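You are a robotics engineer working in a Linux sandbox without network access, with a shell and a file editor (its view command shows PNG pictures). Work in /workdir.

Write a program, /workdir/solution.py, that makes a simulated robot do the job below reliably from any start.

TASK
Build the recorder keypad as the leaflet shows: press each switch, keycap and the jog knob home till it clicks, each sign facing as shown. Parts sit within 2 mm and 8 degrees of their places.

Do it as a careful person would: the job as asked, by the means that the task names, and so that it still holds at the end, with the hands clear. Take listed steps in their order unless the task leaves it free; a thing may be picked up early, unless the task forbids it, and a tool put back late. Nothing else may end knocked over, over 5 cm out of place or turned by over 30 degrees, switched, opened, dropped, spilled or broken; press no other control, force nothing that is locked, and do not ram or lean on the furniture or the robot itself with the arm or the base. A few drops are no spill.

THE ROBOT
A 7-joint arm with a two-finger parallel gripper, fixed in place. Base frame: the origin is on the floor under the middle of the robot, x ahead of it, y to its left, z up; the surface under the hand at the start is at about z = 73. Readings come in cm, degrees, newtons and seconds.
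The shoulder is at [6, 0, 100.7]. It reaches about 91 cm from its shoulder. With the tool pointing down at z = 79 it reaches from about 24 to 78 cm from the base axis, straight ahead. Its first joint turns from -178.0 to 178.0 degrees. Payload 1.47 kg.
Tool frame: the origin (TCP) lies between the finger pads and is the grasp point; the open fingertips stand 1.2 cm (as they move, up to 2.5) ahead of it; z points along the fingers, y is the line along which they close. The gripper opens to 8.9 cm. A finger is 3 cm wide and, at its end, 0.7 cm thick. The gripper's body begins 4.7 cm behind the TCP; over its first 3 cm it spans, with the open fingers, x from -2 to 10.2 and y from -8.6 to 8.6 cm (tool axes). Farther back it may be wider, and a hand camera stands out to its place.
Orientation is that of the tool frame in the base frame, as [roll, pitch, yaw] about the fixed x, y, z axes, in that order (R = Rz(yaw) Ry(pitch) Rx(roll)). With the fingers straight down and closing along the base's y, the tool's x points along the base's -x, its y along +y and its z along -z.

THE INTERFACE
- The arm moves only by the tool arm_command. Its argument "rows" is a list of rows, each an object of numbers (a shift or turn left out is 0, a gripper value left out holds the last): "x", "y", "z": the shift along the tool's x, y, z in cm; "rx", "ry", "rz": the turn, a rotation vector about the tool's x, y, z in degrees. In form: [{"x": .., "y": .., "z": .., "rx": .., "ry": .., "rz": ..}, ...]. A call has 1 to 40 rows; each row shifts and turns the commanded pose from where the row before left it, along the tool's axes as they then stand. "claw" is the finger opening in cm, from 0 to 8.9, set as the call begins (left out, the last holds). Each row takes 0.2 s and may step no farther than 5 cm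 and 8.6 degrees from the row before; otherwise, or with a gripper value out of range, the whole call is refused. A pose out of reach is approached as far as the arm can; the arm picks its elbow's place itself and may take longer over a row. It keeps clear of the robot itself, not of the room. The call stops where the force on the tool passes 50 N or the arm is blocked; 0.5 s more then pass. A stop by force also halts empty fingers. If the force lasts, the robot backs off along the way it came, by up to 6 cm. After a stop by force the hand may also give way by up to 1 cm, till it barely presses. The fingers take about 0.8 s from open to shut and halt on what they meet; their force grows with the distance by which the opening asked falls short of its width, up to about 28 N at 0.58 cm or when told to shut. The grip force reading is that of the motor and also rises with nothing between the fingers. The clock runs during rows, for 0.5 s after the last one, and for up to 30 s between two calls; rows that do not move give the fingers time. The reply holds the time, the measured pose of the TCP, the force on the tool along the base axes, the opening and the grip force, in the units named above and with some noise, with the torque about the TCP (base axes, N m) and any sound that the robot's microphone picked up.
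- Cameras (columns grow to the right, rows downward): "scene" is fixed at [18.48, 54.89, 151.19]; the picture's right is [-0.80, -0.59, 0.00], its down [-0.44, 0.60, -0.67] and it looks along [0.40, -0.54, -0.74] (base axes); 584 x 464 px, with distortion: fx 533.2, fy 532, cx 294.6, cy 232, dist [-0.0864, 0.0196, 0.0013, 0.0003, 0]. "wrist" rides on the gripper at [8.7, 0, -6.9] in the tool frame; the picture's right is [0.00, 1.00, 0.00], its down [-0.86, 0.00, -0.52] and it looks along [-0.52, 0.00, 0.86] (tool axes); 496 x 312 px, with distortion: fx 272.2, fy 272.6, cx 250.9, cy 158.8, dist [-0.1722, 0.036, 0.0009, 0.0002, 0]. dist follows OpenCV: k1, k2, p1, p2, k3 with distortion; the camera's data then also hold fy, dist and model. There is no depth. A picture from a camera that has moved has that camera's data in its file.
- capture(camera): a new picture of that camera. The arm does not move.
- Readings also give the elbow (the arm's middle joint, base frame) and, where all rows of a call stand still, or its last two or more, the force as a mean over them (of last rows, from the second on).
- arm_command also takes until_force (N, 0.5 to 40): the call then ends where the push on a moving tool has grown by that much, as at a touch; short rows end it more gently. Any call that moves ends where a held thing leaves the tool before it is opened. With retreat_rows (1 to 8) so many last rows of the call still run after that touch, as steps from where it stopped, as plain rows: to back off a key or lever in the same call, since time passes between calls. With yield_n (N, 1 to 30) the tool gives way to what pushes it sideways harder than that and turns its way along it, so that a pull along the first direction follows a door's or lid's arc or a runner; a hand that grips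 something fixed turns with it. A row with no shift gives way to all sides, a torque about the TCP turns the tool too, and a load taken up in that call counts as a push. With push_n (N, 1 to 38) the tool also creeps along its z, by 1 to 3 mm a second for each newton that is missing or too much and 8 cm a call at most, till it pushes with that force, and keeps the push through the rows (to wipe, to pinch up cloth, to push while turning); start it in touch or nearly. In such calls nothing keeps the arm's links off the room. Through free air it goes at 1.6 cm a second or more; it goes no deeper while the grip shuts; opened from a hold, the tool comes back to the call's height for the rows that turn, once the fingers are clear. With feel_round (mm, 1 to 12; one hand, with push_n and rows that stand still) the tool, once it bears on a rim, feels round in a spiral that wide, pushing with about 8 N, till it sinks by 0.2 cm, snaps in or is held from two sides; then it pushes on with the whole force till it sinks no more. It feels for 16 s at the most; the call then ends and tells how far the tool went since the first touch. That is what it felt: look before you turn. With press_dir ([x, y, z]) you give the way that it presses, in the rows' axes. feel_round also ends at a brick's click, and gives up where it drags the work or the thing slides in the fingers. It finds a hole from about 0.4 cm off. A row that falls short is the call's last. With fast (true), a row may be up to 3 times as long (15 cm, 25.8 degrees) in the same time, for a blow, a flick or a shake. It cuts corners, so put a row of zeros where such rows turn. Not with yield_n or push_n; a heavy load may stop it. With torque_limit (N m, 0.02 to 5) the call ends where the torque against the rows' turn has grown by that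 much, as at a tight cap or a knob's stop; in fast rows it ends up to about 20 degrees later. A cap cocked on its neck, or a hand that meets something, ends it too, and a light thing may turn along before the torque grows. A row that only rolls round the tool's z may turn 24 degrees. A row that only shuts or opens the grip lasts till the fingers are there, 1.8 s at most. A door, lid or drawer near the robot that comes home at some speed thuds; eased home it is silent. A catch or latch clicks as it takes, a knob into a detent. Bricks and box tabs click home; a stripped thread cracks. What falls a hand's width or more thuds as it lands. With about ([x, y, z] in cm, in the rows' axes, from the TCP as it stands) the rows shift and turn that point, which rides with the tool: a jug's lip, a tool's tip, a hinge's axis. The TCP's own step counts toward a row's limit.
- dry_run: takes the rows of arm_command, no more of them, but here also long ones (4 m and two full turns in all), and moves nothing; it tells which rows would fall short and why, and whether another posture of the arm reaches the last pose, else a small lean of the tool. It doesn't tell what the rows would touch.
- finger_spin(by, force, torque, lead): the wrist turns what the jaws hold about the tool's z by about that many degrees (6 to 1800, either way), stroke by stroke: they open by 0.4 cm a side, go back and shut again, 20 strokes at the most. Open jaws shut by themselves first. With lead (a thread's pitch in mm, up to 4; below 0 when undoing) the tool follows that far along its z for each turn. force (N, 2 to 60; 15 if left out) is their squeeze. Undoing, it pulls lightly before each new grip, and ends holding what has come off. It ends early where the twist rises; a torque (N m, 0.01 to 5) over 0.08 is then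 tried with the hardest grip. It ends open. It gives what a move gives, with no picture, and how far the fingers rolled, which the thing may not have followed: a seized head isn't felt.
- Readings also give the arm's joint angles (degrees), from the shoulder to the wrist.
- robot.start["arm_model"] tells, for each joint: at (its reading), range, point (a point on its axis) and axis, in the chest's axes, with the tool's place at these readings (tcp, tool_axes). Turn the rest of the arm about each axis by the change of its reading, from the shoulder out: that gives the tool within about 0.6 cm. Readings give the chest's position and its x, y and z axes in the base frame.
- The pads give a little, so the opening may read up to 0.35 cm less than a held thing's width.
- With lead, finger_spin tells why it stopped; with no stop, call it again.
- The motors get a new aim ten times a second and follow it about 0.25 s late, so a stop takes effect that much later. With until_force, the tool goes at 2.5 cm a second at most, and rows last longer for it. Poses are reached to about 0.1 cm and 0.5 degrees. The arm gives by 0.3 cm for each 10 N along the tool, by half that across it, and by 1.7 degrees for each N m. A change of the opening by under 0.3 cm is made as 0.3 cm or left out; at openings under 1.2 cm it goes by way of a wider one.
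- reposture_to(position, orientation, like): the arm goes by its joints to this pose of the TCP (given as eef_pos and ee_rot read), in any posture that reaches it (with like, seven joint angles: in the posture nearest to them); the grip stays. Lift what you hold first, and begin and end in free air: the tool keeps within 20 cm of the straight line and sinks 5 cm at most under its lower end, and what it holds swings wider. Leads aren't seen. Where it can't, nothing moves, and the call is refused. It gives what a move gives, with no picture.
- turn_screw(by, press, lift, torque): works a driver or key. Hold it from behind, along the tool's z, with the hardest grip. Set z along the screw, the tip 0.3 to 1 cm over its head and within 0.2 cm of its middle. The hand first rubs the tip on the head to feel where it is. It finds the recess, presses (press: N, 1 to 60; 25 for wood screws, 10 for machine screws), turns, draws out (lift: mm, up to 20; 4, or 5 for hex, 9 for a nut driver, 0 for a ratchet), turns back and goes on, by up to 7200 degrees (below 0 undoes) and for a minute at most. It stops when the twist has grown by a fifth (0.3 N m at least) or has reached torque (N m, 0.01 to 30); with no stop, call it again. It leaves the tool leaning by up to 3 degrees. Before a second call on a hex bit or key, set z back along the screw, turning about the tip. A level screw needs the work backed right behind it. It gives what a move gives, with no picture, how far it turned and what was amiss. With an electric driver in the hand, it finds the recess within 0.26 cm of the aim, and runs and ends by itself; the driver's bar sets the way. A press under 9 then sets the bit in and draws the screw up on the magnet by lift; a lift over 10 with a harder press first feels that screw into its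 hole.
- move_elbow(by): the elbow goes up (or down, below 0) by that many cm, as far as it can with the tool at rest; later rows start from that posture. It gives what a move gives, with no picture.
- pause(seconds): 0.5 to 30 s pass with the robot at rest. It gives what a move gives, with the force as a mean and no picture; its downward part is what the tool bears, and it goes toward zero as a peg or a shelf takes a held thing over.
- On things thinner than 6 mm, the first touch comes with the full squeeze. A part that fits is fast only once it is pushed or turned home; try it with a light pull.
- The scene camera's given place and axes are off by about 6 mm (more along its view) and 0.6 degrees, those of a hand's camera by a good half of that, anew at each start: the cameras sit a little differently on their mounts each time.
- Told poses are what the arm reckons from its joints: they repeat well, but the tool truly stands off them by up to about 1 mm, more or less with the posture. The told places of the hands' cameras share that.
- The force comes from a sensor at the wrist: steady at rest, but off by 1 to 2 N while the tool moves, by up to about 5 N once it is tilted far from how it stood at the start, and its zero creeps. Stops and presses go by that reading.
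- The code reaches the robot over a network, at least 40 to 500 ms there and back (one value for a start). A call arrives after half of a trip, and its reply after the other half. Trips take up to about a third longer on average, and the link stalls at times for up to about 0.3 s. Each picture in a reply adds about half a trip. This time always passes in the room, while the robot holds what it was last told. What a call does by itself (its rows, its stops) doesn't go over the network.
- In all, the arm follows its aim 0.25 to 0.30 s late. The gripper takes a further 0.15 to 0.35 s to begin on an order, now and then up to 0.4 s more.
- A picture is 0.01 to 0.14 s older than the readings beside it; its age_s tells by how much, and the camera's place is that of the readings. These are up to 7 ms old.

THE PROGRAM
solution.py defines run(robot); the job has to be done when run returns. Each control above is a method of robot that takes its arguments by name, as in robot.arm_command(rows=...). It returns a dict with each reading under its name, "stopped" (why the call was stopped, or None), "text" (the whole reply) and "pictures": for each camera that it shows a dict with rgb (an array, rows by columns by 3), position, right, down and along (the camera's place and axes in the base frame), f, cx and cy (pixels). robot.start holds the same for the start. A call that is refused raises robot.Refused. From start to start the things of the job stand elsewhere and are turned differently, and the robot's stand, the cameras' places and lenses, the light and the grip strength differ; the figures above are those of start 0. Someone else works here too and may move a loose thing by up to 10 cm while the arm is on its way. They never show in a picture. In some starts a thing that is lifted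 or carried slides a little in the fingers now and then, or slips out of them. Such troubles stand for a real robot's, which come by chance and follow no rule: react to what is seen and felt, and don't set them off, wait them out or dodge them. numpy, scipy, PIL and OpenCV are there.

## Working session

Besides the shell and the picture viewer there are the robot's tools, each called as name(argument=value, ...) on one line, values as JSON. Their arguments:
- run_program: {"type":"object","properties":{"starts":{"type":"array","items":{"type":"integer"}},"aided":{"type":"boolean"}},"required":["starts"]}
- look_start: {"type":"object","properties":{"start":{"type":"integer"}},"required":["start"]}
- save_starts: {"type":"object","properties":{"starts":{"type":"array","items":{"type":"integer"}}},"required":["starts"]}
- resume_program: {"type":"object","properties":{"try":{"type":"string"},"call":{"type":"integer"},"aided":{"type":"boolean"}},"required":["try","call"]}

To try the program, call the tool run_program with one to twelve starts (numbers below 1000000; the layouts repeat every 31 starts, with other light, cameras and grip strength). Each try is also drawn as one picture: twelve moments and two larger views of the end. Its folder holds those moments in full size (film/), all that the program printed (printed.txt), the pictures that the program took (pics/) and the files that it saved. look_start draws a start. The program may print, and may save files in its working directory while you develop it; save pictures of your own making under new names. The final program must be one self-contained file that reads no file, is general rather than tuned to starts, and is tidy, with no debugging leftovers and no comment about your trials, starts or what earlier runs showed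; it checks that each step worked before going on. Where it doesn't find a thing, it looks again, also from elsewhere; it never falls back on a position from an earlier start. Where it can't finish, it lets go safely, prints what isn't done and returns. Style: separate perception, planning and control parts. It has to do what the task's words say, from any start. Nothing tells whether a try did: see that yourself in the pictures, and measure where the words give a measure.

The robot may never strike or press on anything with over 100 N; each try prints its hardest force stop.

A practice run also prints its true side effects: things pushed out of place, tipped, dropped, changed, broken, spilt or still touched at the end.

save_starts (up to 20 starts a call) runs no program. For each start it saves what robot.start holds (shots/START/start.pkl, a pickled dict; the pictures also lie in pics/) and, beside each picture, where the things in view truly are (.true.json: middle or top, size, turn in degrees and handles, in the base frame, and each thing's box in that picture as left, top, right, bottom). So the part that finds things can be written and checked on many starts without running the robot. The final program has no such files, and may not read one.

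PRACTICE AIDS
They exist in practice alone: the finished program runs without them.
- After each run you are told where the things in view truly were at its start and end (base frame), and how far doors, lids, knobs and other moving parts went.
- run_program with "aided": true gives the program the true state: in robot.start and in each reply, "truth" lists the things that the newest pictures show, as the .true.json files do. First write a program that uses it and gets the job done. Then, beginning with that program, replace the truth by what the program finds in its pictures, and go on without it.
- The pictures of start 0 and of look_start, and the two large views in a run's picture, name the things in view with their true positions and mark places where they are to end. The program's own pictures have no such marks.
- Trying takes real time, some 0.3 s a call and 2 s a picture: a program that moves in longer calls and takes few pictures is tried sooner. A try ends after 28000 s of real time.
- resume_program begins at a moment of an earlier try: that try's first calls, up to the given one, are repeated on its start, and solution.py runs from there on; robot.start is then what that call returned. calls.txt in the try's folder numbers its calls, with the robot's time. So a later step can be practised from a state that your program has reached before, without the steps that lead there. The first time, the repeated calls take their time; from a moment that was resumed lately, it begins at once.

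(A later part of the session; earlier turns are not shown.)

```bash
cd /workdir && ls && ls src dev runs tmp | head -120 && wc -l src/*
```

```text
dev
pics
runs
shots
solution.py
src
start0
tmp
dev:
base0.py
build.sh
collect.py
data.py
lib.py
mont.py
parts.py
t_scene.py

runs:
003_start22
004_start0
005_start0
006_start0
007_start0
008_start17
008_start19
009_start37
009_start42
009_start43
009_start46
009_start48
009_start52
009_start53
009_start61

src:
a_geometry.py
b_picture.py
b_scene.py
c_parts.py
c_search.py
d_kinematics.py
e_room.py

tmp:
leaf.py
m.png
m1.png
o1
o2
poses.pkl
s0.png
s1.png
s10.png
s11.png
s2.png
s3.png
s4.png
s5.png
s6.png
s7.png
s8.png
s9.png
scenes.pkl
truth.py
v1.py
v10.py
v11.py
v12.py
v13.py
v14.py
v15.py
v16.py
v17.py
v18.py
v19.py
v2.py
v3.py
v4.py
v5.py
v6.py
v7.py
v8.py
v9.py
z.py
  176 src/a_geometry.py
  111 src/b_picture.py
  201 src/b_scene.py
  286 src/c_parts.py
  123 src/c_search.py
   84 src/d_kinematics.py
   62 src/e_room.py
 1043 total
```

```bash
cd /workdir && cat src/a_geometry.py src/b_picture.py
```

```text
"""Builds the recorder keypad: six switches, six keycaps and the jog knob, in the leaflet's order.

Lengths are in cm, angles in degrees, and poses are 4 x 4 matrices in the base frame.
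The file has four parts: geometry, perception, planning and control.
"""
import itertools
from dataclasses import dataclass, field
from functools import cached_property

import cv2
import numpy as np
from scipy import ndimage
from scipy.spatial.transform import Rotation

DESK_Z = 73.0
DESK_HALF_WIDTH = 46.0

# Half sizes of the things on the desk.
BOARD_HALF = np.array([32.0, 12.0, 0.4])
HOLDER_HALF = np.array([12.0, 1.7, 0.6])
LEAFLET_HALF = np.array([16.0, 21.0, 2.5])    # up the sheet, across it, and the stand behind it
LEAFLET_SLOPE = 57.0
POCKET_PLACES = [np.array([4.0 * i - 10, 0.0, 0.0]) for i in range(6)]
POCKET_DEPTH = 0.8
BOARD_Z = DESK_Z + 2 * BOARD_HALF[2]

# The case, measured from the middle of its top.
CASE_HALF = np.array([10.5, 4.0, 1.1])
HOLE_HALF = 0.71
KEY_PLACES = [np.array([-8.6 + 2.4 * i, 0.6, 0.0]) for i in range(6)]
SHAFT_PLACE = np.array([7.65, 0.2, 0.0])

CAMERA_IN_TOOL = np.array([8.7, 0.0, -6.9])
FINGER_HALF_WIDTH = 1.5
TRAVEL_HEIGHT = 6.8    # of the hand's lowest point, over the desk
TRAVEL_STEP = 3.5

# ======================================================================================
# Geometry
# ======================================================================================

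X, Y, Z = np.eye(3)
QUARTERS = (0, 90, 180, 270)


def unit(vector):
    return vector / np.linalg.norm(vector, axis=-1, keepdims=True)


def wrap(angle, period=360.0):
    return (angle + period / 2) % period - period / 2


def turn(rotation_vector):
    return Rotation.from_rotvec(rotation_vector, degrees=True).as_matrix()


def turn_vector(rotation):
    return Rotation.from_matrix(rotation).as_rotvec(degrees=True)


def swing(start, end):
    """The rotation vector of the shortest turn that takes one direction to another."""
    axis = np.cross(start, end)
    sine = np.linalg.norm(axis)
    angle = np.degrees(np.arctan2(sine, start @ end))
    return (axis / sine if sine > 1e-9 else X) * angle


def bearing(vector):
    return np.degrees(np.arctan2(vector[1], vector[0]))


def tilt_of(pose):
    return np.degrees(np.arccos(np.clip(pose[2, 2], -1, 1)))


def make_pose(rotation=np.eye(3), position=(0, 0, 0)):
    pose = np.eye(4)
    pose[:3, :3], pose[:3, 3] = rotation, position
    return pose


def inverse(pose):
    return make_pose(pose[:3, :3].T, -pose[:3, :3].T @ pose[:3, 3])


def apply(pose, points):
    return np.asarray(points) @ pose[:3, :3].T + pose[:3, 3]


def shifted(pose, shift):
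    return make_pose(pose[:3, :3], pose[:3, 3] + shift)


def nudged(pose, twist):
    """The pose moved by a shift (cm) and a turn (radians), both in its own axes."""
    return pose @ make_pose(turn(np.degrees(twist[3:])), twist[:3])


def twist_between(start, end):
    """The inverse of nudged."""
    change = inverse(start) @ end
    return np.r_[change[:3, 3], np.radians(turn_vector(change[:3, :3]))]


def pointing_down(heading, pitch=0.0):
    """Tool axes with the camera's side toward `heading`; a positive pitch raises the camera."""
    return turn(heading * Z) @ np.diag([1.0, -1.0, -1.0]) @ turn(pitch * Y)


def rectangle(half_x, half_y, z=0.0, x=0.0, y=0.0):
    """Corners, counter-clockwise seen from above."""
    return np.array([[x + i * half_x, y + j * half_y, z]
                     for i, j in ((-1, -1), (1, -1), (1, 1), (-1, 1))])


@dataclass
class Block:
    """A box that the hand has to keep clear of."""
    pose: np.ndarray
    half: np.ndarray

    def distance(self, points):
        excess = np.abs(apply(inverse(self.pose), points)) - self.half
        return np.linalg.norm(np.maximum(excess, 0), axis=-1) + np.minimum(excess.max(axis=-1), 0)

    def corners(self):
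        return apply(self.pose, lattice(*np.outer(self.half, [-1, 1])))

    def top_under(self, points):
        """The height of its top under each point; the desk's where a point is not over it."""
        local = apply(inverse(self.pose), points)
        over = np.all(np.abs(local[..., :2]) < self.half[:2], axis=-1)
        return np.where(over, points[..., 2] - local[..., 2] + self.half[2], DESK_Z)


def clearance(points, blocks):
    """The least distance from each set of points (..., n, 3) to the desk and the blocks."""
    distance = points[..., 2] - DESK_Z
    for block in blocks:
        distance = np.minimum(distance, block.distance(points))
    return distance.min(axis=-1)


def tip_depth(opening):
    """How far the fingertips stand ahead of the TCP; they swing on links of 5.5 cm."""
    return np.sqrt(5.5 ** 2 - ((opening - 1.8) / 2) ** 2) - 3.0


def lattice(*axes):
    return np.array(list(itertools.product(*axes)), float)


def finger_points(opening):
    """Points on the two fingers; z counts from the fingertips."""
    across = np.linspace(-FINGER_HALF_WIDTH, FINGER_HALF_WIDTH, 13)
    rims = across[[0, -1]]
    one = np.vstack([lattice(across, [0, 0.62], [0]),
                     lattice(rims, [0, 0.68], np.arange(-0.25, -1.6, -0.25)),
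                     lattice(across[2:-2:2], [0.7], [-0.5, -1.0]),
                     lattice(across[::2], [1.25], [-1.6, -2.4]),
                     lattice(rims, [0, 1.3], [-2.0, -2.5, -3.0, -3.6])]) + opening / 2 * Y
    return np.vstack([one, one * [1, -1, 1]])


def body_points(opening):
    """Points on the knuckles, the body and the camera; z counts from the fingertips."""
    knuckle = opening / 2 + 4.2
    body = np.vstack([lattice([-2, 2], [-knuckle, 0, knuckle], [-4.7, -8]),
                      lattice([6.5, 10.2], [-3, 0, 3], [-4.9, -9]),
                      lattice([-4.2, 4.2], [-5.5, 0, 5.5], [-9, -14]),
                      lattice([-7.5, 5], [-4.5, 4.5], [-14, -20])]) - tip_depth(opening) * Z
    return np.vstack([body, lattice([-1.9, 1.9], [1.6 - knuckle, knuckle - 1.6], [-4.4])])


# ======================================================================================
# Perception: pictures and colours
# ======================================================================================

BOARD_TONES = np.array([0.44, -0.02, 4.56], np.float32)
WOOD_TONES = np.array([-0.36, 0.07, 4.95], np.float32)


def tones(rgb):
    """Log colour as (blue over red, green over both, brightness)."""
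    mix = np.array([[-1, 0, 1], [-0.5, 1, -0.5], [1 / 3, 1 / 3, 1 / 3]], np.float32)
    return np.log(np.asarray(rgb, np.float32) + 8) @ mix.T


def blur(image, sigma):
    return cv2.GaussianBlur(image.astype(np.float32), (0, 0), sigma)


def spread(image, weight, sigma):
    """Smooths an image by its weighted pixels alone, which also fills in the others."""
    weight = weight.astype(np.float32)
    overall = (image * weight[..., None]).sum(axis=(0, 1)) / (weight.sum() + 1e-6)
    return ((blur(image * weight[..., None], sigma) + 1e-3 * overall)
            / (blur(weight, sigma)[..., None] + 1e-3))


def sample(image, pixels):
    """Image values at (rows, columns, 2) pixel places; zero outside the image."""
    return cv2.remap(image, pixels.astype(np.float32), None, cv2.INTER_LINEAR)


def colour_cast(pictures):
    """The shift in tone that best explains both the board's blue and the desk's brown."""
    seen = np.vstack([tones(blur(picture.rgb, 1.5))[picture.free > 0][::7] for picture in pictures])
    bins = np.linspace(-0.6, 0.6, 121), np.linspace(-0.2, 0.2, 81)
    votes = np.prod([ndimage.gaussian_filter(np.histogram2d(*(seen - surface)[:, :2].T, bins)[0], 2)
                     for surface in (BOARD_TONES, WOOD_TONES)], axis=0)
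    best = np.unravel_index(votes.argmax(), votes.shape)
    return np.float32([*(edges[k:k + 2].mean() for edges, k in zip(bins, best)), 0])


@dataclass
class Calibration:
    """How the hand's camera truly sits, relative to where it is told to be, and how it tints."""
    correction: np.ndarray = field(default_factory=make_pose)
    margin: int = 12    # pixels by which the fingers may be off in a picture
    cast: np.ndarray = None


class Picture:
    """A picture of the hand's camera, with its lens and its place."""

    def __init__(self, data, tool, opening, calibration):
        self.rgb = data["rgb"].astype(np.float32)
        axes = np.column_stack([data["right"], data["down"], data["along"]])
        self.told = make_pose(Rotation.from_matrix(axes).as_matrix(), data["position"])
        self.focal = np.array([data["f"], data.get("fy", data["f"])])
        self.centre = np.array([data["cx"], data["cy"]])
        self.distortion = data.get("dist", np.zeros(5))
        self.tool, self.calibration = tool, calibration
        self.free = self._beside_fingers(opening)

    @property
    def camera(self):
        return self.told @ self.calibration.correction

    def pixels(self, points):
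        """Pixel places of points given in the camera's axes."""
        k1, k2, p1, p2, k3 = self.distortion
        x, y = np.moveaxis(points[..., :2] / np.maximum(points[..., 2:], 0.5), -1, 0)
        r2 = x * x + y * y
        capped = np.minimum(r2, 2.5)
        radial = 1 + capped * (k1 + capped * (k2 + capped * k3))
        return np.stack([x * radial + 2 * p1 * x * y + p2 * (r2 + 2 * x * x),
                         y * radial + 2 * p2 * x * y + p1 * (r2 + 2 * y * y)],
                        axis=-1) * self.focal + self.centre

    def project(self, points):
        return self.pixels(apply(inverse(self.camera), points))

    def outline(self, points):
        return cv2.convexHull(np.round(self.project(points)).astype(np.int32))

    def shows(self, point):
        around = self.project(point + rectangle(0.7, 0.7))
        return sample(self.free, around[None]).min() > 0.99

    def _beside_fingers(self, opening):
        hidden = np.zeros(self.rgb.shape[:2], np.uint8)
        width = [-FINGER_HALF_WIDTH, FINGER_HALF_WIDTH]
        finger = np.vstack([lattice(width, [0, 0.7], [0]), lattice(width, [0, 1.5], [-1.6, -4.6])])
        knuckle = np.vstack([lattice([-1.9, 1.9], [0.2, 1.9], [-3.2]),
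                             lattice([-1.9, 1.9], [-0.6, 4.6], [-6.8])])
        for piece, side in itertools.product((finger, knuckle), (1, -1)):
            points = (piece + [0, opening / 2, tip_depth(opening)]) * [1, side, 1]
            cv2.fillConvexPoly(hidden, self.outline(apply(self.tool, points)), 1)
        size = 2 * self.calibration.margin + 1
        return 1 - cv2.dilate(hidden, np.ones((size, size), np.uint8)).astype(np.float32)

    @cached_property
    def tones(self):
        """Without the colour cast and the broad shadows, for which board and desk are the reference."""
        raw = tones(blur(self.rgb, 0.7)) - self.calibration.cast
        small = raw[::4, ::4]
        offset = small - np.where(small[..., :1] > 0, BOARD_TONES, WOOD_TONES)
        known = (self.free[::4, ::4] > 0) & np.all(np.abs(offset) < (0.16, 0.05, 0.9), axis=-1)
        light = spread(offset, ndimage.binary_erosion(known), 7)
        raw[..., 2] -= cv2.resize(light[..., 2], raw.shape[1::-1])
        return raw
```

```bash
cd /workdir && cat src/b_scene.py
```

```text
# ======================================================================================
# Perception: the work board, the holder, the leaflet and the case
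# ======================================================================================


def rim(corners, spacing):
    """Points along a level outline, each with the direction that leads out of the outline."""
    rows = []
    for start, end in zip(corners, np.roll(corners, -1, axis=0)):
        length = np.linalg.norm(end - start)
        along = (end - start) / length
        for distance in np.linspace(0.4, length - 0.4, max(2, round(length / spacing))):
            rows.append(np.r_[start + distance * along, np.cross(along, Z)])
    return np.array(rows)


def measure_edges(picture, pose, edges, reach):
    """Finds the rim points that stand out against what lies behind them.

    Gives those points, where they are seen and the edge's direction of search in the picture.
    """
    eye = apply(inverse(pose), picture.camera[:3, 3])
    edges = edges[np.sum((eye - edges[:, :3]) * edges[:, 3:], axis=1) < -0.3]
    points, outward = edges[:, :3], edges[:, 3:]
    if not len(points):
        return points, np.zeros((0, 2)), np.zeros((0, 2))
    pixels = picture.project(apply(pose, points))
    along = unit(picture.project(apply(pose, points + 0.05 * np.cross(Z, outward))) - pixels)
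    across = along[:, ::-1] * [1, -1]
    steps = np.arange(-reach - 1, reach + 1.1, 0.5)
    lines = pixels[:, None] + steps[:, None] * across[:, None]
    profile = np.mean([sample(picture.rgb, lines + k * along[:, None]) for k in range(-3, 4)], axis=0)
    slope = np.linalg.norm(ndimage.gaussian_filter1d(profile, 1.6, axis=1, order=1), axis=-1)
    peak = 2 + np.argmax((slope * np.exp(-0.5 * (steps / reach) ** 2))[:, 2:-2], axis=1)
    rows = np.arange(len(peak))
    peak += np.argmax([slope[rows, peak + k] for k in (-1, 0, 1)], axis=0) - 1
    before, top, after = (slope[rows, peak + k] for k in (-1, 0, 1))
    offset = steps[peak] + 0.25 * (after - before) / np.maximum(2 * top - before - after, 1e-6)
    good = (top > 2.5) & (top >= np.maximum(before, after)) & (sample(picture.free, lines).min(axis=1) > 0.99)
    return points[good], (pixels + offset[:, None] * across)[good], across[good]


def fit_edges(pictures, pose, edges, leeway, reaches=(8, 4, 2.5), calibrate=False):
    """Moves a pose till its edges match the pictures; with `calibrate`, the camera moves too.

    `leeway` tells how far each of the pose's six values may be off. Gives the pose and the
    number of points that match.
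    """
    start, calibration = pose, pictures[0].calibration
    leeway = np.r_[leeway, [0.4] * 3, [0.01] * 3] if calibrate else np.asarray(leeway)

    def misfit(change, measured):
        correction = nudged(calibration.correction, change[6:]) if calibrate else calibration.correction
        moved = nudged(pose, change[:6])
        return np.concatenate([
            np.sum((picture.pixels(apply(inverse(picture.told @ correction) @ moved, points)) - seen)
                   * across, axis=1) for picture, (points, seen, across) in zip(pictures, measured)])

    for reach in reaches:
        measured = [measure_edges(picture, pose, edges, reach) for picture in pictures]
        for scale in (reach / 2, reach / 3, reach / 5):
            error = misfit(np.zeros(len(leeway)), measured)
            slopes = np.column_stack([(misfit(step, measured) - error) / 1e-4
                                      for step in 1e-4 * np.eye(len(leeway))])
            weighted = slopes.T / (scale ** 2 + error ** 2)
            gone = twist_between(start, pose)
            if calibrate:
                gone = np.r_[gone, twist_between(np.eye(4), calibration.correction)]
            change = -np.linalg.solve(weighted @ slopes + np.diag(leeway ** -2.0),
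                                      weighted @ error + gone / leeway ** 2)
            pose = nudged(pose, change[:6])
            if calibrate:
                calibration.correction = nudged(calibration.correction, change[6:])
    return pose, int(np.sum(np.abs(misfit(np.zeros(len(leeway)), measured)) < 1.0))


class Plan:
    """A grid over the desk on which pictures are laid out as if seen from above."""
    CELL = 0.3

    def __init__(self, low=(28.0, -66.0), high=(94.0, 66.0)):
        self.xy = np.stack(np.meshgrid(*(np.arange(a, b, self.CELL) for a, b in zip(low, high))), axis=-1)

    def points(self, z):
        return np.dstack([self.xy, np.full(self.xy.shape[:2], z)])

    def lay_out(self, pictures, images, z):
        """The mean of one image per picture, on the level z, and the weight of what was seen."""
        total, weights = 0.0, 0.0
        points = self.points(z)
        for picture, image in zip(pictures, images):
            pixels = picture.project(points)
            nearness = (25 / np.linalg.norm(points - picture.camera[:3, 3], axis=-1)) ** 2
            weight = sample(picture.free, pixels) * nearness
            total, weights = total + weight * sample(image.astype(np.float32), pixels), weights + weight
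        return (total / (weights + 1e-6)).astype(np.float32), weights

    def find(self, layout, z, pattern, radius, yaws, allowed=True):
        """The pose on the level z at which a pattern (a function of x and y) fits best."""
        steps = np.arange(-round(radius / self.CELL), round(radius / self.CELL) + 1) * self.CELL
        grid = np.stack(np.meshgrid(steps, steps), axis=-1)
        best, found = -np.inf, None
        for yaw in yaws:
            x, y = np.moveaxis(grid @ turn(yaw * Z)[:2, :2], -1, 0)
            score = cv2.filter2D(layout, -1, pattern(x, y).astype(np.float32), borderType=cv2.BORDER_REPLICATE)
            score = np.where(allowed, score, -np.inf)
            if score.max() > best:
                best = score.max()
                found = make_pose(turn(yaw * Z), self.points(z).reshape(-1, 3)[score.argmax()])
        return found


def slab_pattern(half):
    """Rewards what fills a rectangle and penalises what goes on around it."""
    def pattern(x, y):
        outside = np.maximum(np.abs(x) - half[0], np.abs(y) - half[1])
        inside, around = outside < 0, (outside > 0.3) & (outside < 2.0)
        return inside / inside.sum() - around / around.sum()
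    return pattern


def leaflet_pattern(x, y):
    """The sheet's pale foot, with bare desk before and beside it."""
    foot = (x > 0) & (x < 1.2) & (np.abs(y) < LEAFLET_HALF[1])
    bare = (x > -1.2) & (x < 1.2) & (np.abs(y) < LEAFLET_HALF[1] + 4) & ~foot
    return foot * 1.0 - bare


def is_pale(picture):
    return (np.abs(picture.tones[..., 0] - 0.04) < 0.22) & (picture.tones[..., 2] > 4.45)


def is_like(picture, surface):
    """The pixels that have a surface's colour, lit or in shadow."""
    return np.all(np.abs(picture.tones - surface * (1.1, 1.1, 0.93)) < (0.21, 0.07, 0.8), axis=-1)


def find_board(pictures):
    """The middle of the blue board's top; its x runs along the board and its y away from the robot."""
    plan = Plan()
    blue, seen = plan.lay_out(pictures, [is_like(picture, BOARD_TONES) for picture in pictures], BOARD_Z)
    if blue.sum() * Plan.CELL ** 2 < 1.5 * BOARD_HALF[0] * BOARD_HALF[1]:
        return None

    def pattern(x, y):
        return (np.abs(x) < BOARD_HALF[0]) & (np.abs(y) < BOARD_HALF[1])

    return plan.find(np.where(seen > 0, blue - 0.3, 0), BOARD_Z, pattern, 35, range(-150, -29, 2))


def case_edges(open_holes):
    holes = [rim(rectangle(HOLE_HALF, HOLE_HALF, 0, *KEY_PLACES[i][:2])[::-1], 0.5) for i in open_holes]
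    rounded_rim = rectangle(CASE_HALF[0] - 0.05, CASE_HALF[1] - 0.02, -0.06)
    return np.vstack([rim(rounded_rim, 0.5), *holes])


def find_case(pictures, open_holes):
    """The middle of the case's top; its x points to the knob's end."""
    plan, z = Plan(), BOARD_Z + 2 * CASE_HALF[2]
    layout, _ = plan.lay_out(pictures, map(is_pale, pictures), z)

    def pattern(x, y):
        keys = np.any([np.maximum(np.abs(x - a), np.abs(y - b)) < 0.7 for a, b, _ in KEY_PLACES], axis=0)
        return slab_pattern(CASE_HALF)(x, y) - 0.25 * keys / keys.sum()

    rough = plan.find(layout, z, pattern, 14, range(0, 360, 4))
    pose, matches = fit_edges(pictures, rough, case_edges(open_holes), (1, 1, 0.5, 0.04, 0.04, 0.1))
    return pose if matches >= 50 else None


class Bench:
    """The things that stay where they are: the board, the switch holder and the leaflet."""

    def __init__(self, pictures):
        plan, level = Plan(), (1, 1, 1e-4, 1e-5, 1e-5, 0.05)
        self.board, _ = fit_edges(pictures, find_board(pictures), rim(rectangle(*BOARD_HALF[:2]), 1), level)
        along, away, _ = np.moveaxis(apply(inverse(self.board), plan.points(DESK_Z)), -1, 0)
        pale = [is_pale(picture) for picture in pictures]

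        z = BOARD_Z + 2 * HOLDER_HALF[2]
        rough = plan.find(plan.lay_out(pictures, pale, z)[0], z, slab_pattern(HOLDER_HALF), 15,
                          range(-180, 0, 3), (np.abs(away) < BOARD_HALF[1] + 3) & (np.abs(along) < 20))
        self.holder, _ = fit_edges(pictures, rough, rim(rectangle(*HOLDER_HALF[:2]), 0.7), level, (5, 2.5))

        facing = bearing(self.board[:3, 1])
        rough = plan.find(plan.lay_out(pictures, pale, DESK_Z)[0], DESK_Z, leaflet_pattern, 26,
                          facing + np.arange(-20, 20.1, 0.5),
                          (away > BOARD_HALF[1]) & (away < BOARD_HALF[1] + 14) & (np.abs(along) < 20))
        foot = lattice([0], np.arange(1 - LEAFLET_HALF[1], LEAFLET_HALF[1] - 1), [0], [1], [0], [0])
        self.leaflet, _ = fit_edges(pictures, rough, foot, (1, 1e-3, 1e-3, 1e-4, 1e-4, 0.05))

    def blocks(self):
        sheet = self.leaflet @ make_pose(turn(-LEAFLET_SLOPE * Y)) @ make_pose(position=LEAFLET_HALF[0] * X)
        return {"board": block_under(self.board, BOARD_HALF), "holder": block_under(self.holder, HOLDER_HALF),
                "leaflet": block_under(sheet, LEAFLET_HALF)}


def block_under(top, half):
    return Block(top @ make_pose(position=-half[2] * Z), half)
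```

```bash
cd /workdir && cat src/c_parts.py
```

```text
# ======================================================================================
# Perception: the parts
# ======================================================================================

# Tones of each material, as mean and spread.
MATERIALS = {
    "white": ((0.0, 0.01, 5.33), (0.08, 0.03, 0.19)),
    "grey": ((0.02, -0.015, 4.42), (0.11, 0.03, 0.22)),
    "black": ((0.08, -0.01, 4.06), (0.11, 0.03, 0.24)),
    "blue": ((0.88, -0.03, 4.6), (0.18, 0.03, 0.18)),
    "green": ((0.1, 0.52, 4.5), (0.12, 0.1, 0.18)),
    "yellow": ((-1.2, 0.41, 4.86), (0.24, 0.09, 0.18)),
    "olive": ((-0.9, 0.3, 4.15), (0.4, 0.14, 0.27)),
    "red": ((-0.93, -0.45, 4.44), (0.2, 0.08, 0.18)),
    "orange": ((-0.88, -0.11, 4.68), (0.24, 0.05, 0.3)),
    "gold": ((-1.12, 0.35, 4.76), (0.27, 0.09, 0.35)),
}


def density(tone, mean, scatter):
    return np.exp(-0.5 * np.sum(((tone - np.float32(mean)) / np.float32(scatter)) ** 2, axis=-1)) / (15.75 * np.prod(scatter))


@dataclass
class Face:
    corners: np.ndarray    # counter-clockwise seen from outside
    material: str

    def __post_init__(self):
        area = np.cross(self.corners, np.roll(self.corners, -1, axis=0)).sum(axis=0) / 2
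        self.area, self.normal, self.middle = np.linalg.norm(area), unit(area), self.corners.mean(axis=0)

    def holds(self, points):
        inward = np.cross(self.normal, np.roll(self.corners, -1, axis=0) - self.corners)
        within = np.all(np.sum((points[:, None] - self.corners) * inward, axis=-1) >= 0, axis=1)
        return within & (np.abs((points - self.middle) @ self.normal) < 0.09)

    def spots(self, spacing):
        """Points spread evenly over the face."""
        along = unit(self.corners[1] - self.corners[0])
        axes = np.array([along, np.cross(self.normal, along)])
        flat = (self.corners - self.middle) @ axes.T
        steps = [np.linspace(low, high, 2 * int((high - low) / spacing + 1.5) + 1)[1::2]
                 for low, high in zip(flat.min(axis=0), flat.max(axis=0))]
        points = self.middle + lattice(*steps) @ axes
        return points[self.holds(points)]


def disc(radius, z, corners=12):
    angles = np.linspace(0, 2 * np.pi, corners, endpoint=False)
    return np.column_stack([radius * np.cos(angles), radius * np.sin(angles), np.full(corners, z)])


def square(half, z):
    return rectangle(half, half, z)


def prism(bottom, top, material):
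    sides = [np.array([bottom[i - 1], bottom[i], top[i], top[i - 1]]) for i in range(len(top))]
    return [Face(corners, material) for corners in (bottom[::-1], *sides, top)]


class Shape:
    """A part's looks: convex layers stacked along its z, from its foot up.

    `rests` are the tilts at which it lies still; `flips` and `quarters` keep its outline but not its looks.
    """

    def __init__(self, layers, rests, flips=(0,), quarters=(0,)):
        self.layers = layers
        self.rests = np.array([turn(yaw * Z) @ turn(tilt * Y) @ Z for tilt in rests for yaw in QUARTERS])
        self.lookalikes = [np.r_[0, 0, 0, np.radians(turn_vector(turn(flip * X) @ turn(yaw * Z)))]
                           for flip in flips for yaw in quarters]
        self.corners = np.vstack([face.corners for layer in layers for face in layer])
        self.height = self.corners[:, 2].max()
        self.middle = self.height / 2 * Z
        self.radius = np.linalg.norm(self.corners - self.middle, axis=1).max()
        faces = [face for layer in layers for face in layer]
        self.materials = sorted({face.material for face in faces})
        rows = []
        for face in faces:
            spots = face.spots(self.radius / 5)
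            covered = np.any([other.holds(spots) & (other.area < face.area or other.normal @ face.normal < 0)
                              for other in faces if abs(other.normal @ face.normal) > 0.99], axis=0)
            rows += [(spot - self.middle, face.normal * face.area / len(spots), self.materials.index(face.material))
                     for spot in spots[~covered]]
        self.spots, self.spot_areas, self.spot_materials = map(np.array, zip(*rows))
        self.main_material = self.materials[np.bincount(self.spot_materials, self.spot_areas[:, 2].clip(0)).argmax()]

    def seen_from(self, eye):
        """The faces turned to the eye, the hindmost first."""
        layers = sorted(self.layers, key=lambda layer: -abs(eye[2] - np.mean([f.middle[2] for f in layer])))
        return [face for layer in layers for face in layer if (eye - face.middle) @ face.normal > 0]


class Window:
    """The piece of a picture around a part, in which the part's shape is drawn and compared."""
    FINE = 4

    def __init__(self, picture, shape, pose):
        self.picture, self.shape = picture, shape
        self.to_camera = inverse(picture.camera)
        middle = apply(self.to_camera @ pose, shape.middle)
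        self.scale = picture.focal[0] / max(middle[2], 5.0)
        self.size = 2 * int((shape.radius + 0.5) * self.scale + 4)
        self.corner = np.round(picture.pixels(middle) - self.size / 2)
        self.grid = np.stack(np.meshgrid(*[np.arange(self.size)] * 2), axis=-1) + self.corner
        self.rgb, self.free = sample(picture.rgb, self.grid), sample(picture.free, self.grid)

    def faces(self, pose):
        return self.shape.seen_from(inverse(self.to_camera @ pose)[:3, 3])

    def draw(self, pose, faces, colours, sigma):
        """The faces in the given colours (four channels), blurred."""
        pixels = self.picture.pixels(apply(self.to_camera @ pose, np.vstack([f.corners for f in faces])))
        pixels = np.round(((pixels - self.corner + 0.5) * self.FINE - 0.5) * 16).astype(np.int32)
        canvas = np.zeros((self.size * self.FINE, self.size * self.FINE, 4), np.uint8)
        first = 0
        for face, colour in zip(faces, colours.tolist()):
            cv2.fillConvexPoly(canvas, pixels[first:first + len(face.corners)], colour, cv2.LINE_8, 4)
            first += len(face.corners)
        return blur(cv2.resize(canvas, (self.size, self.size), interpolation=cv2.INTER_AREA), sigma)

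    def compare(self, pose, sigma):
        """Paints the faces as they are seen; gives the faces, their colours and what is left over."""
        faces = self.faces(pose)
        labels = 255 * np.eye(len(faces), len(faces) + 3)
        cover = np.dstack([self.draw(pose, faces, labels[:, k:k + 4], np.hypot(sigma, LENS_BLUR))
                           for k in range(0, len(faces), 4)])[..., :len(faces)] / 255
        seen, open_share = blur(self.rgb, sigma), 1 - cover.sum(axis=-1, keepdims=True)
        behind = spread(self.rgb, (open_share[..., 0] > 0.985) * self.free, 2.5)
        rest = seen - open_share * behind
        design = (cover * self.free[..., None]).reshape(-1, len(faces))
        plain = design.T @ seen.reshape(-1, 3) / (design.sum(axis=0)[:, None] + 1e-3)
        colours = np.linalg.solve(design.T @ design + 0.5 * np.eye(len(faces)),
                                  design.T @ rest.reshape(-1, 3) + 0.5 * plain).clip(0, 255)
        self.last = faces, colours, behind, design.sum(axis=0)
        return (rest - cover @ colours.astype(np.float32)) * self.free[..., None]

    @cached_property
    def evidence(self):
        """For each of the part's materials, how much likelier it is at each pixel than the surroundings."""
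        tone = sample(self.picture.tones, self.grid)
        around = disc(0.55 * self.size, 0, 48)[:, :2] + self.corner + self.size / 2
        around = sample(self.picture.tones, around[None])[sample(self.picture.free, around[None]) > 0.99]
        around = np.vstack([around, BOARD_TONES, WOOD_TONES])
        ground = np.mean([density(tone, one - 0.15 * Z, (0.09, 0.03, 0.3)) for one in around], axis=0)
        own = np.array([density(tone, mean - shade * SIDE_SHADE * Z, np.multiply(scatter, 1 + 0.35 * shade))
                        for mean, scatter in map(MATERIALS.get, self.shape.materials) for shade in (0, 1)])
        glare = self.rgb[..., 0] > 248
        return np.log((own + 0.2) / (ground + 0.2)).clip(np.where(glare, 0.5, -3), 3) * self.free

    def overflow(self, pose):
        """The evidence for the part's main colour just outside its outline, where there should be none."""
        faces = self.faces(pose)
        outside = self.draw(pose, faces, np.full((len(faces), 4), 255), LENS_BLUR)[..., 0] < 128
        gap = ndimage.distance_transform_edt(outside) / self.scale
        index = 2 * self.shape.materials.index(self.shape.main_material)
        sure = ndimage.binary_opening(self.evidence[index] > 2, iterations=2)
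        return 3 * np.sum(sure & (gap > 0.1) & (gap < 0.9)) / self.scale ** 2

    def scorer(self, centre):
        """A function that sums the evidence under many poses (turns and middles) at once."""
        evidence = np.pad(self.evidence, ((0, 0), (1, 1), (1, 1)))
        origin = self.picture.project(centre)
        flatten = (self.picture.project(centre + 0.1 * np.eye(3)) - origin).T / 0.1
        toward = unit(self.picture.camera[:3, 3] - centre)
        shape = self.shape

        def score(turns, middles):
            pixels = flatten @ turns @ shape.spots.T + ((middles - centre) @ flatten.T + origin - self.corner)[..., None]
            columns, rows = np.moveaxis((pixels + 1.5).clip(0, self.size + 1).astype(int), 1, 0)
            areas = np.maximum(toward @ turns @ shape.spot_areas.T, 0)
            shaded = turns[:, 2] @ unit(shape.spot_areas).T < 0.5
            return np.sum(areas * evidence[2 * shape.spot_materials + shaded, rows, columns], axis=1)
        return score

    def motion(self, pose, twists):
        """How fast the part's visible surface moves in the picture along each twist."""
        toward = unit(inverse(self.to_camera @ pose)[:3, 3])
        share = np.maximum(self.shape.spot_areas @ toward, 0)
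        rest, *moved = (self.picture.project(apply(turned_about(pose, self.shape.middle, 0.01 * twist),
                                                   self.shape.spots + self.shape.middle))
                        for twist in (np.zeros(6), *twists))
        return ((moved - rest) * np.sqrt(share / share.sum())[:, None] / 0.01).reshape(len(twists), -1)

    def slopes(self, pose, sigma, steps):
        faces, colours, behind, _ = self.last
        colours = np.column_stack([colours, np.full(len(faces), 255)])
        columns = []
        for step in steps:
            change = np.subtract(*(self.draw(turned_about(pose, self.shape.middle, way * step), faces, colours,
                                             np.hypot(sigma, LENS_BLUR)) for way in (1, -1))) / 2
            columns.append(((change[..., :3] - change[..., 3:] / 255 * behind) * self.free[..., None]).ravel())
        return np.column_stack(columns)


LENS_BLUR = 0.8
SIDE_SHADE = 0.53


def turned_about(pose, point, twist):
    """Like nudged, with the turn about a point of the posed thing."""
    return nudged(pose @ make_pose(position=point), twist) @ make_pose(position=-point)


def refine(pictures, shape, pose, freedom=np.eye(6), sigmas=(1.8, 1.2, 0.8, 0.7, 0.7, 0.7)):
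    """Moves a part's pose till its drawing matches the pictures.

    Each row of `freedom` is a twist about the part's middle along which it may move.
    """
    windows = [Window(picture, shape, pose) for picture in pictures]
    motion = np.hstack([window.motion(pose, freedom) for window in windows])
    strengths, ways = np.linalg.eigh(motion @ motion.T / len(windows))
    steps = 0.6 * (ways / np.sqrt(strengths + 9)).T @ freedom    # each moves the drawing by about 0.6 px
    start, gone = pose, np.zeros(len(steps))
    for sigma in sigmas:
        error = np.concatenate([window.compare(pose, sigma).ravel() for window in windows])
        slopes = np.vstack([window.slopes(pose, sigma, steps) for window in windows])
        weighted = slopes.T / (400 + 4 * error ** 2)
        change = np.linalg.solve(weighted @ slopes + 0.1 * np.eye(len(steps)), weighted @ error - 0.1 * gone)
        gone += np.clip(1.5 * change, -2, 2)
        pose = turned_about(start, shape.middle, gone @ steps)
    return pose


def misfit(windows, pose):
    return sum(np.log1p(np.sum(window.compare(pose, 0.7) ** 2, axis=-1) / 400).sum() for window in windows)


def search(pictures, shape, centre, count, effort=1.0):
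    """The likeliest few poses of a part whose middle is near `centre`, each with its score."""
    scorers = [Window(picture, shape, make_pose(position=centre - shape.middle)).scorer(centre)
               for picture in pictures]
    chance = np.random.default_rng(0)
    upright = turn(np.outer(np.arange(0, 360, 7), Z))
    turns = np.vstack([upright, Rotation.random(int(1200 * effort), chance).as_matrix()])
    middles = np.tile(centre, (len(turns), 1))
    scores = sum(score(turns, middles) for score in scorers)
    kept = np.r_[np.argsort(-scores)[:int(36 * effort)], np.argsort(-scores[:len(upright)])[:3]]
    turns, middles = turns[kept], middles[kept]
    for stride in np.geomspace(0.2, 0.04, 9):
        jolts = chance.normal(0, stride, (len(kept), 24, 6))
        jolts[:, 0] = 0
        turns = np.repeat(turns, 24, axis=0) @ turn(np.degrees(jolts[..., 3:]).reshape(-1, 3))
        middles = (middles[:, None] + jolts[..., :3]).reshape(-1, 3)
        scores = sum(score(turns, middles) for score in scorers)
        best = scores.reshape(-1, 24).argmax(axis=1) + 24 * np.arange(len(kept))
        turns, middles, scores = turns[best], middles[best], scores[best]
    found = []
    for index in np.argsort(-scores):
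        axes = turn(np.degrees(shape.lookalikes)[:, 3:])[..., 2] @ turns[index].T
        if len(found) < count and all(np.max(axes @ pose[:3, 2]) < 0.95 for pose, _ in found):
            found.append((make_pose(turns[index], middles[index] - turns[index] @ shape.middle),
                          scores[index] / len(pictures)))
    return found


def arrow(tail, tip, half):
    corners = np.array([[tail, half, 0], [tail, -half, 0], [tip, 0, 0]])
    return corners if tip > tail else corners[::-1]


def cap_shape(material, ink, *marks):
    body = prism(square(0.84, 0.05), square(0.86, 1.05), material)
    return Shape([body + [Face(mark + 1.13 * Z, ink) for mark in marks]], (0, 90, 180), (0, 180), QUARTERS)


# Edges are rounded, so the shapes are drawn a little smaller than the parts measure.
SHAPES = {
    "switch": Shape([prism(disc(0.19, 0, 8), disc(0.19, 0.33, 8), "grey"),
                     prism(square(0.665, 0.33), square(0.665, 0.83), "white"),
                     prism(square(0.745, 0.83), square(0.745, 1.6), "grey"),
                     prism(square(0.345, 1.6), square(0.345, 1.66), "orange"),
                     prism(disc(0.22, 1.66, 4), disc(0.22, 2.0, 4), "orange")], (0, 30, 90, 150)),
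    "white": cap_shape("white", "grey", arrow(0.41, -0.06, 0.285), arrow(0.01, -0.455, 0.285)),
    "blue": cap_shape("blue", "white", arrow(-0.41, 0.06, 0.285), arrow(-0.01, 0.455, 0.285)),
    "black": cap_shape("black", "white", square(0.29, 0)),
    "green": cap_shape("green", "white", arrow(-0.23, 0.42, 0.37)),
    "yellow": cap_shape("yellow", "olive", rectangle(0.1, 0.32, x=-0.19), rectangle(0.1, 0.32, x=0.19)),
    "red": cap_shape("red", "white", disc(0.34, 0)),
    "knob": Shape([prism(disc(2.08, 0.03, 24), disc(2.08, 1.47, 24), "black") + [Face(disc(1.83, 1.53, 24), "gold")]],
                  (0, 180), (0, 180)),
}
```

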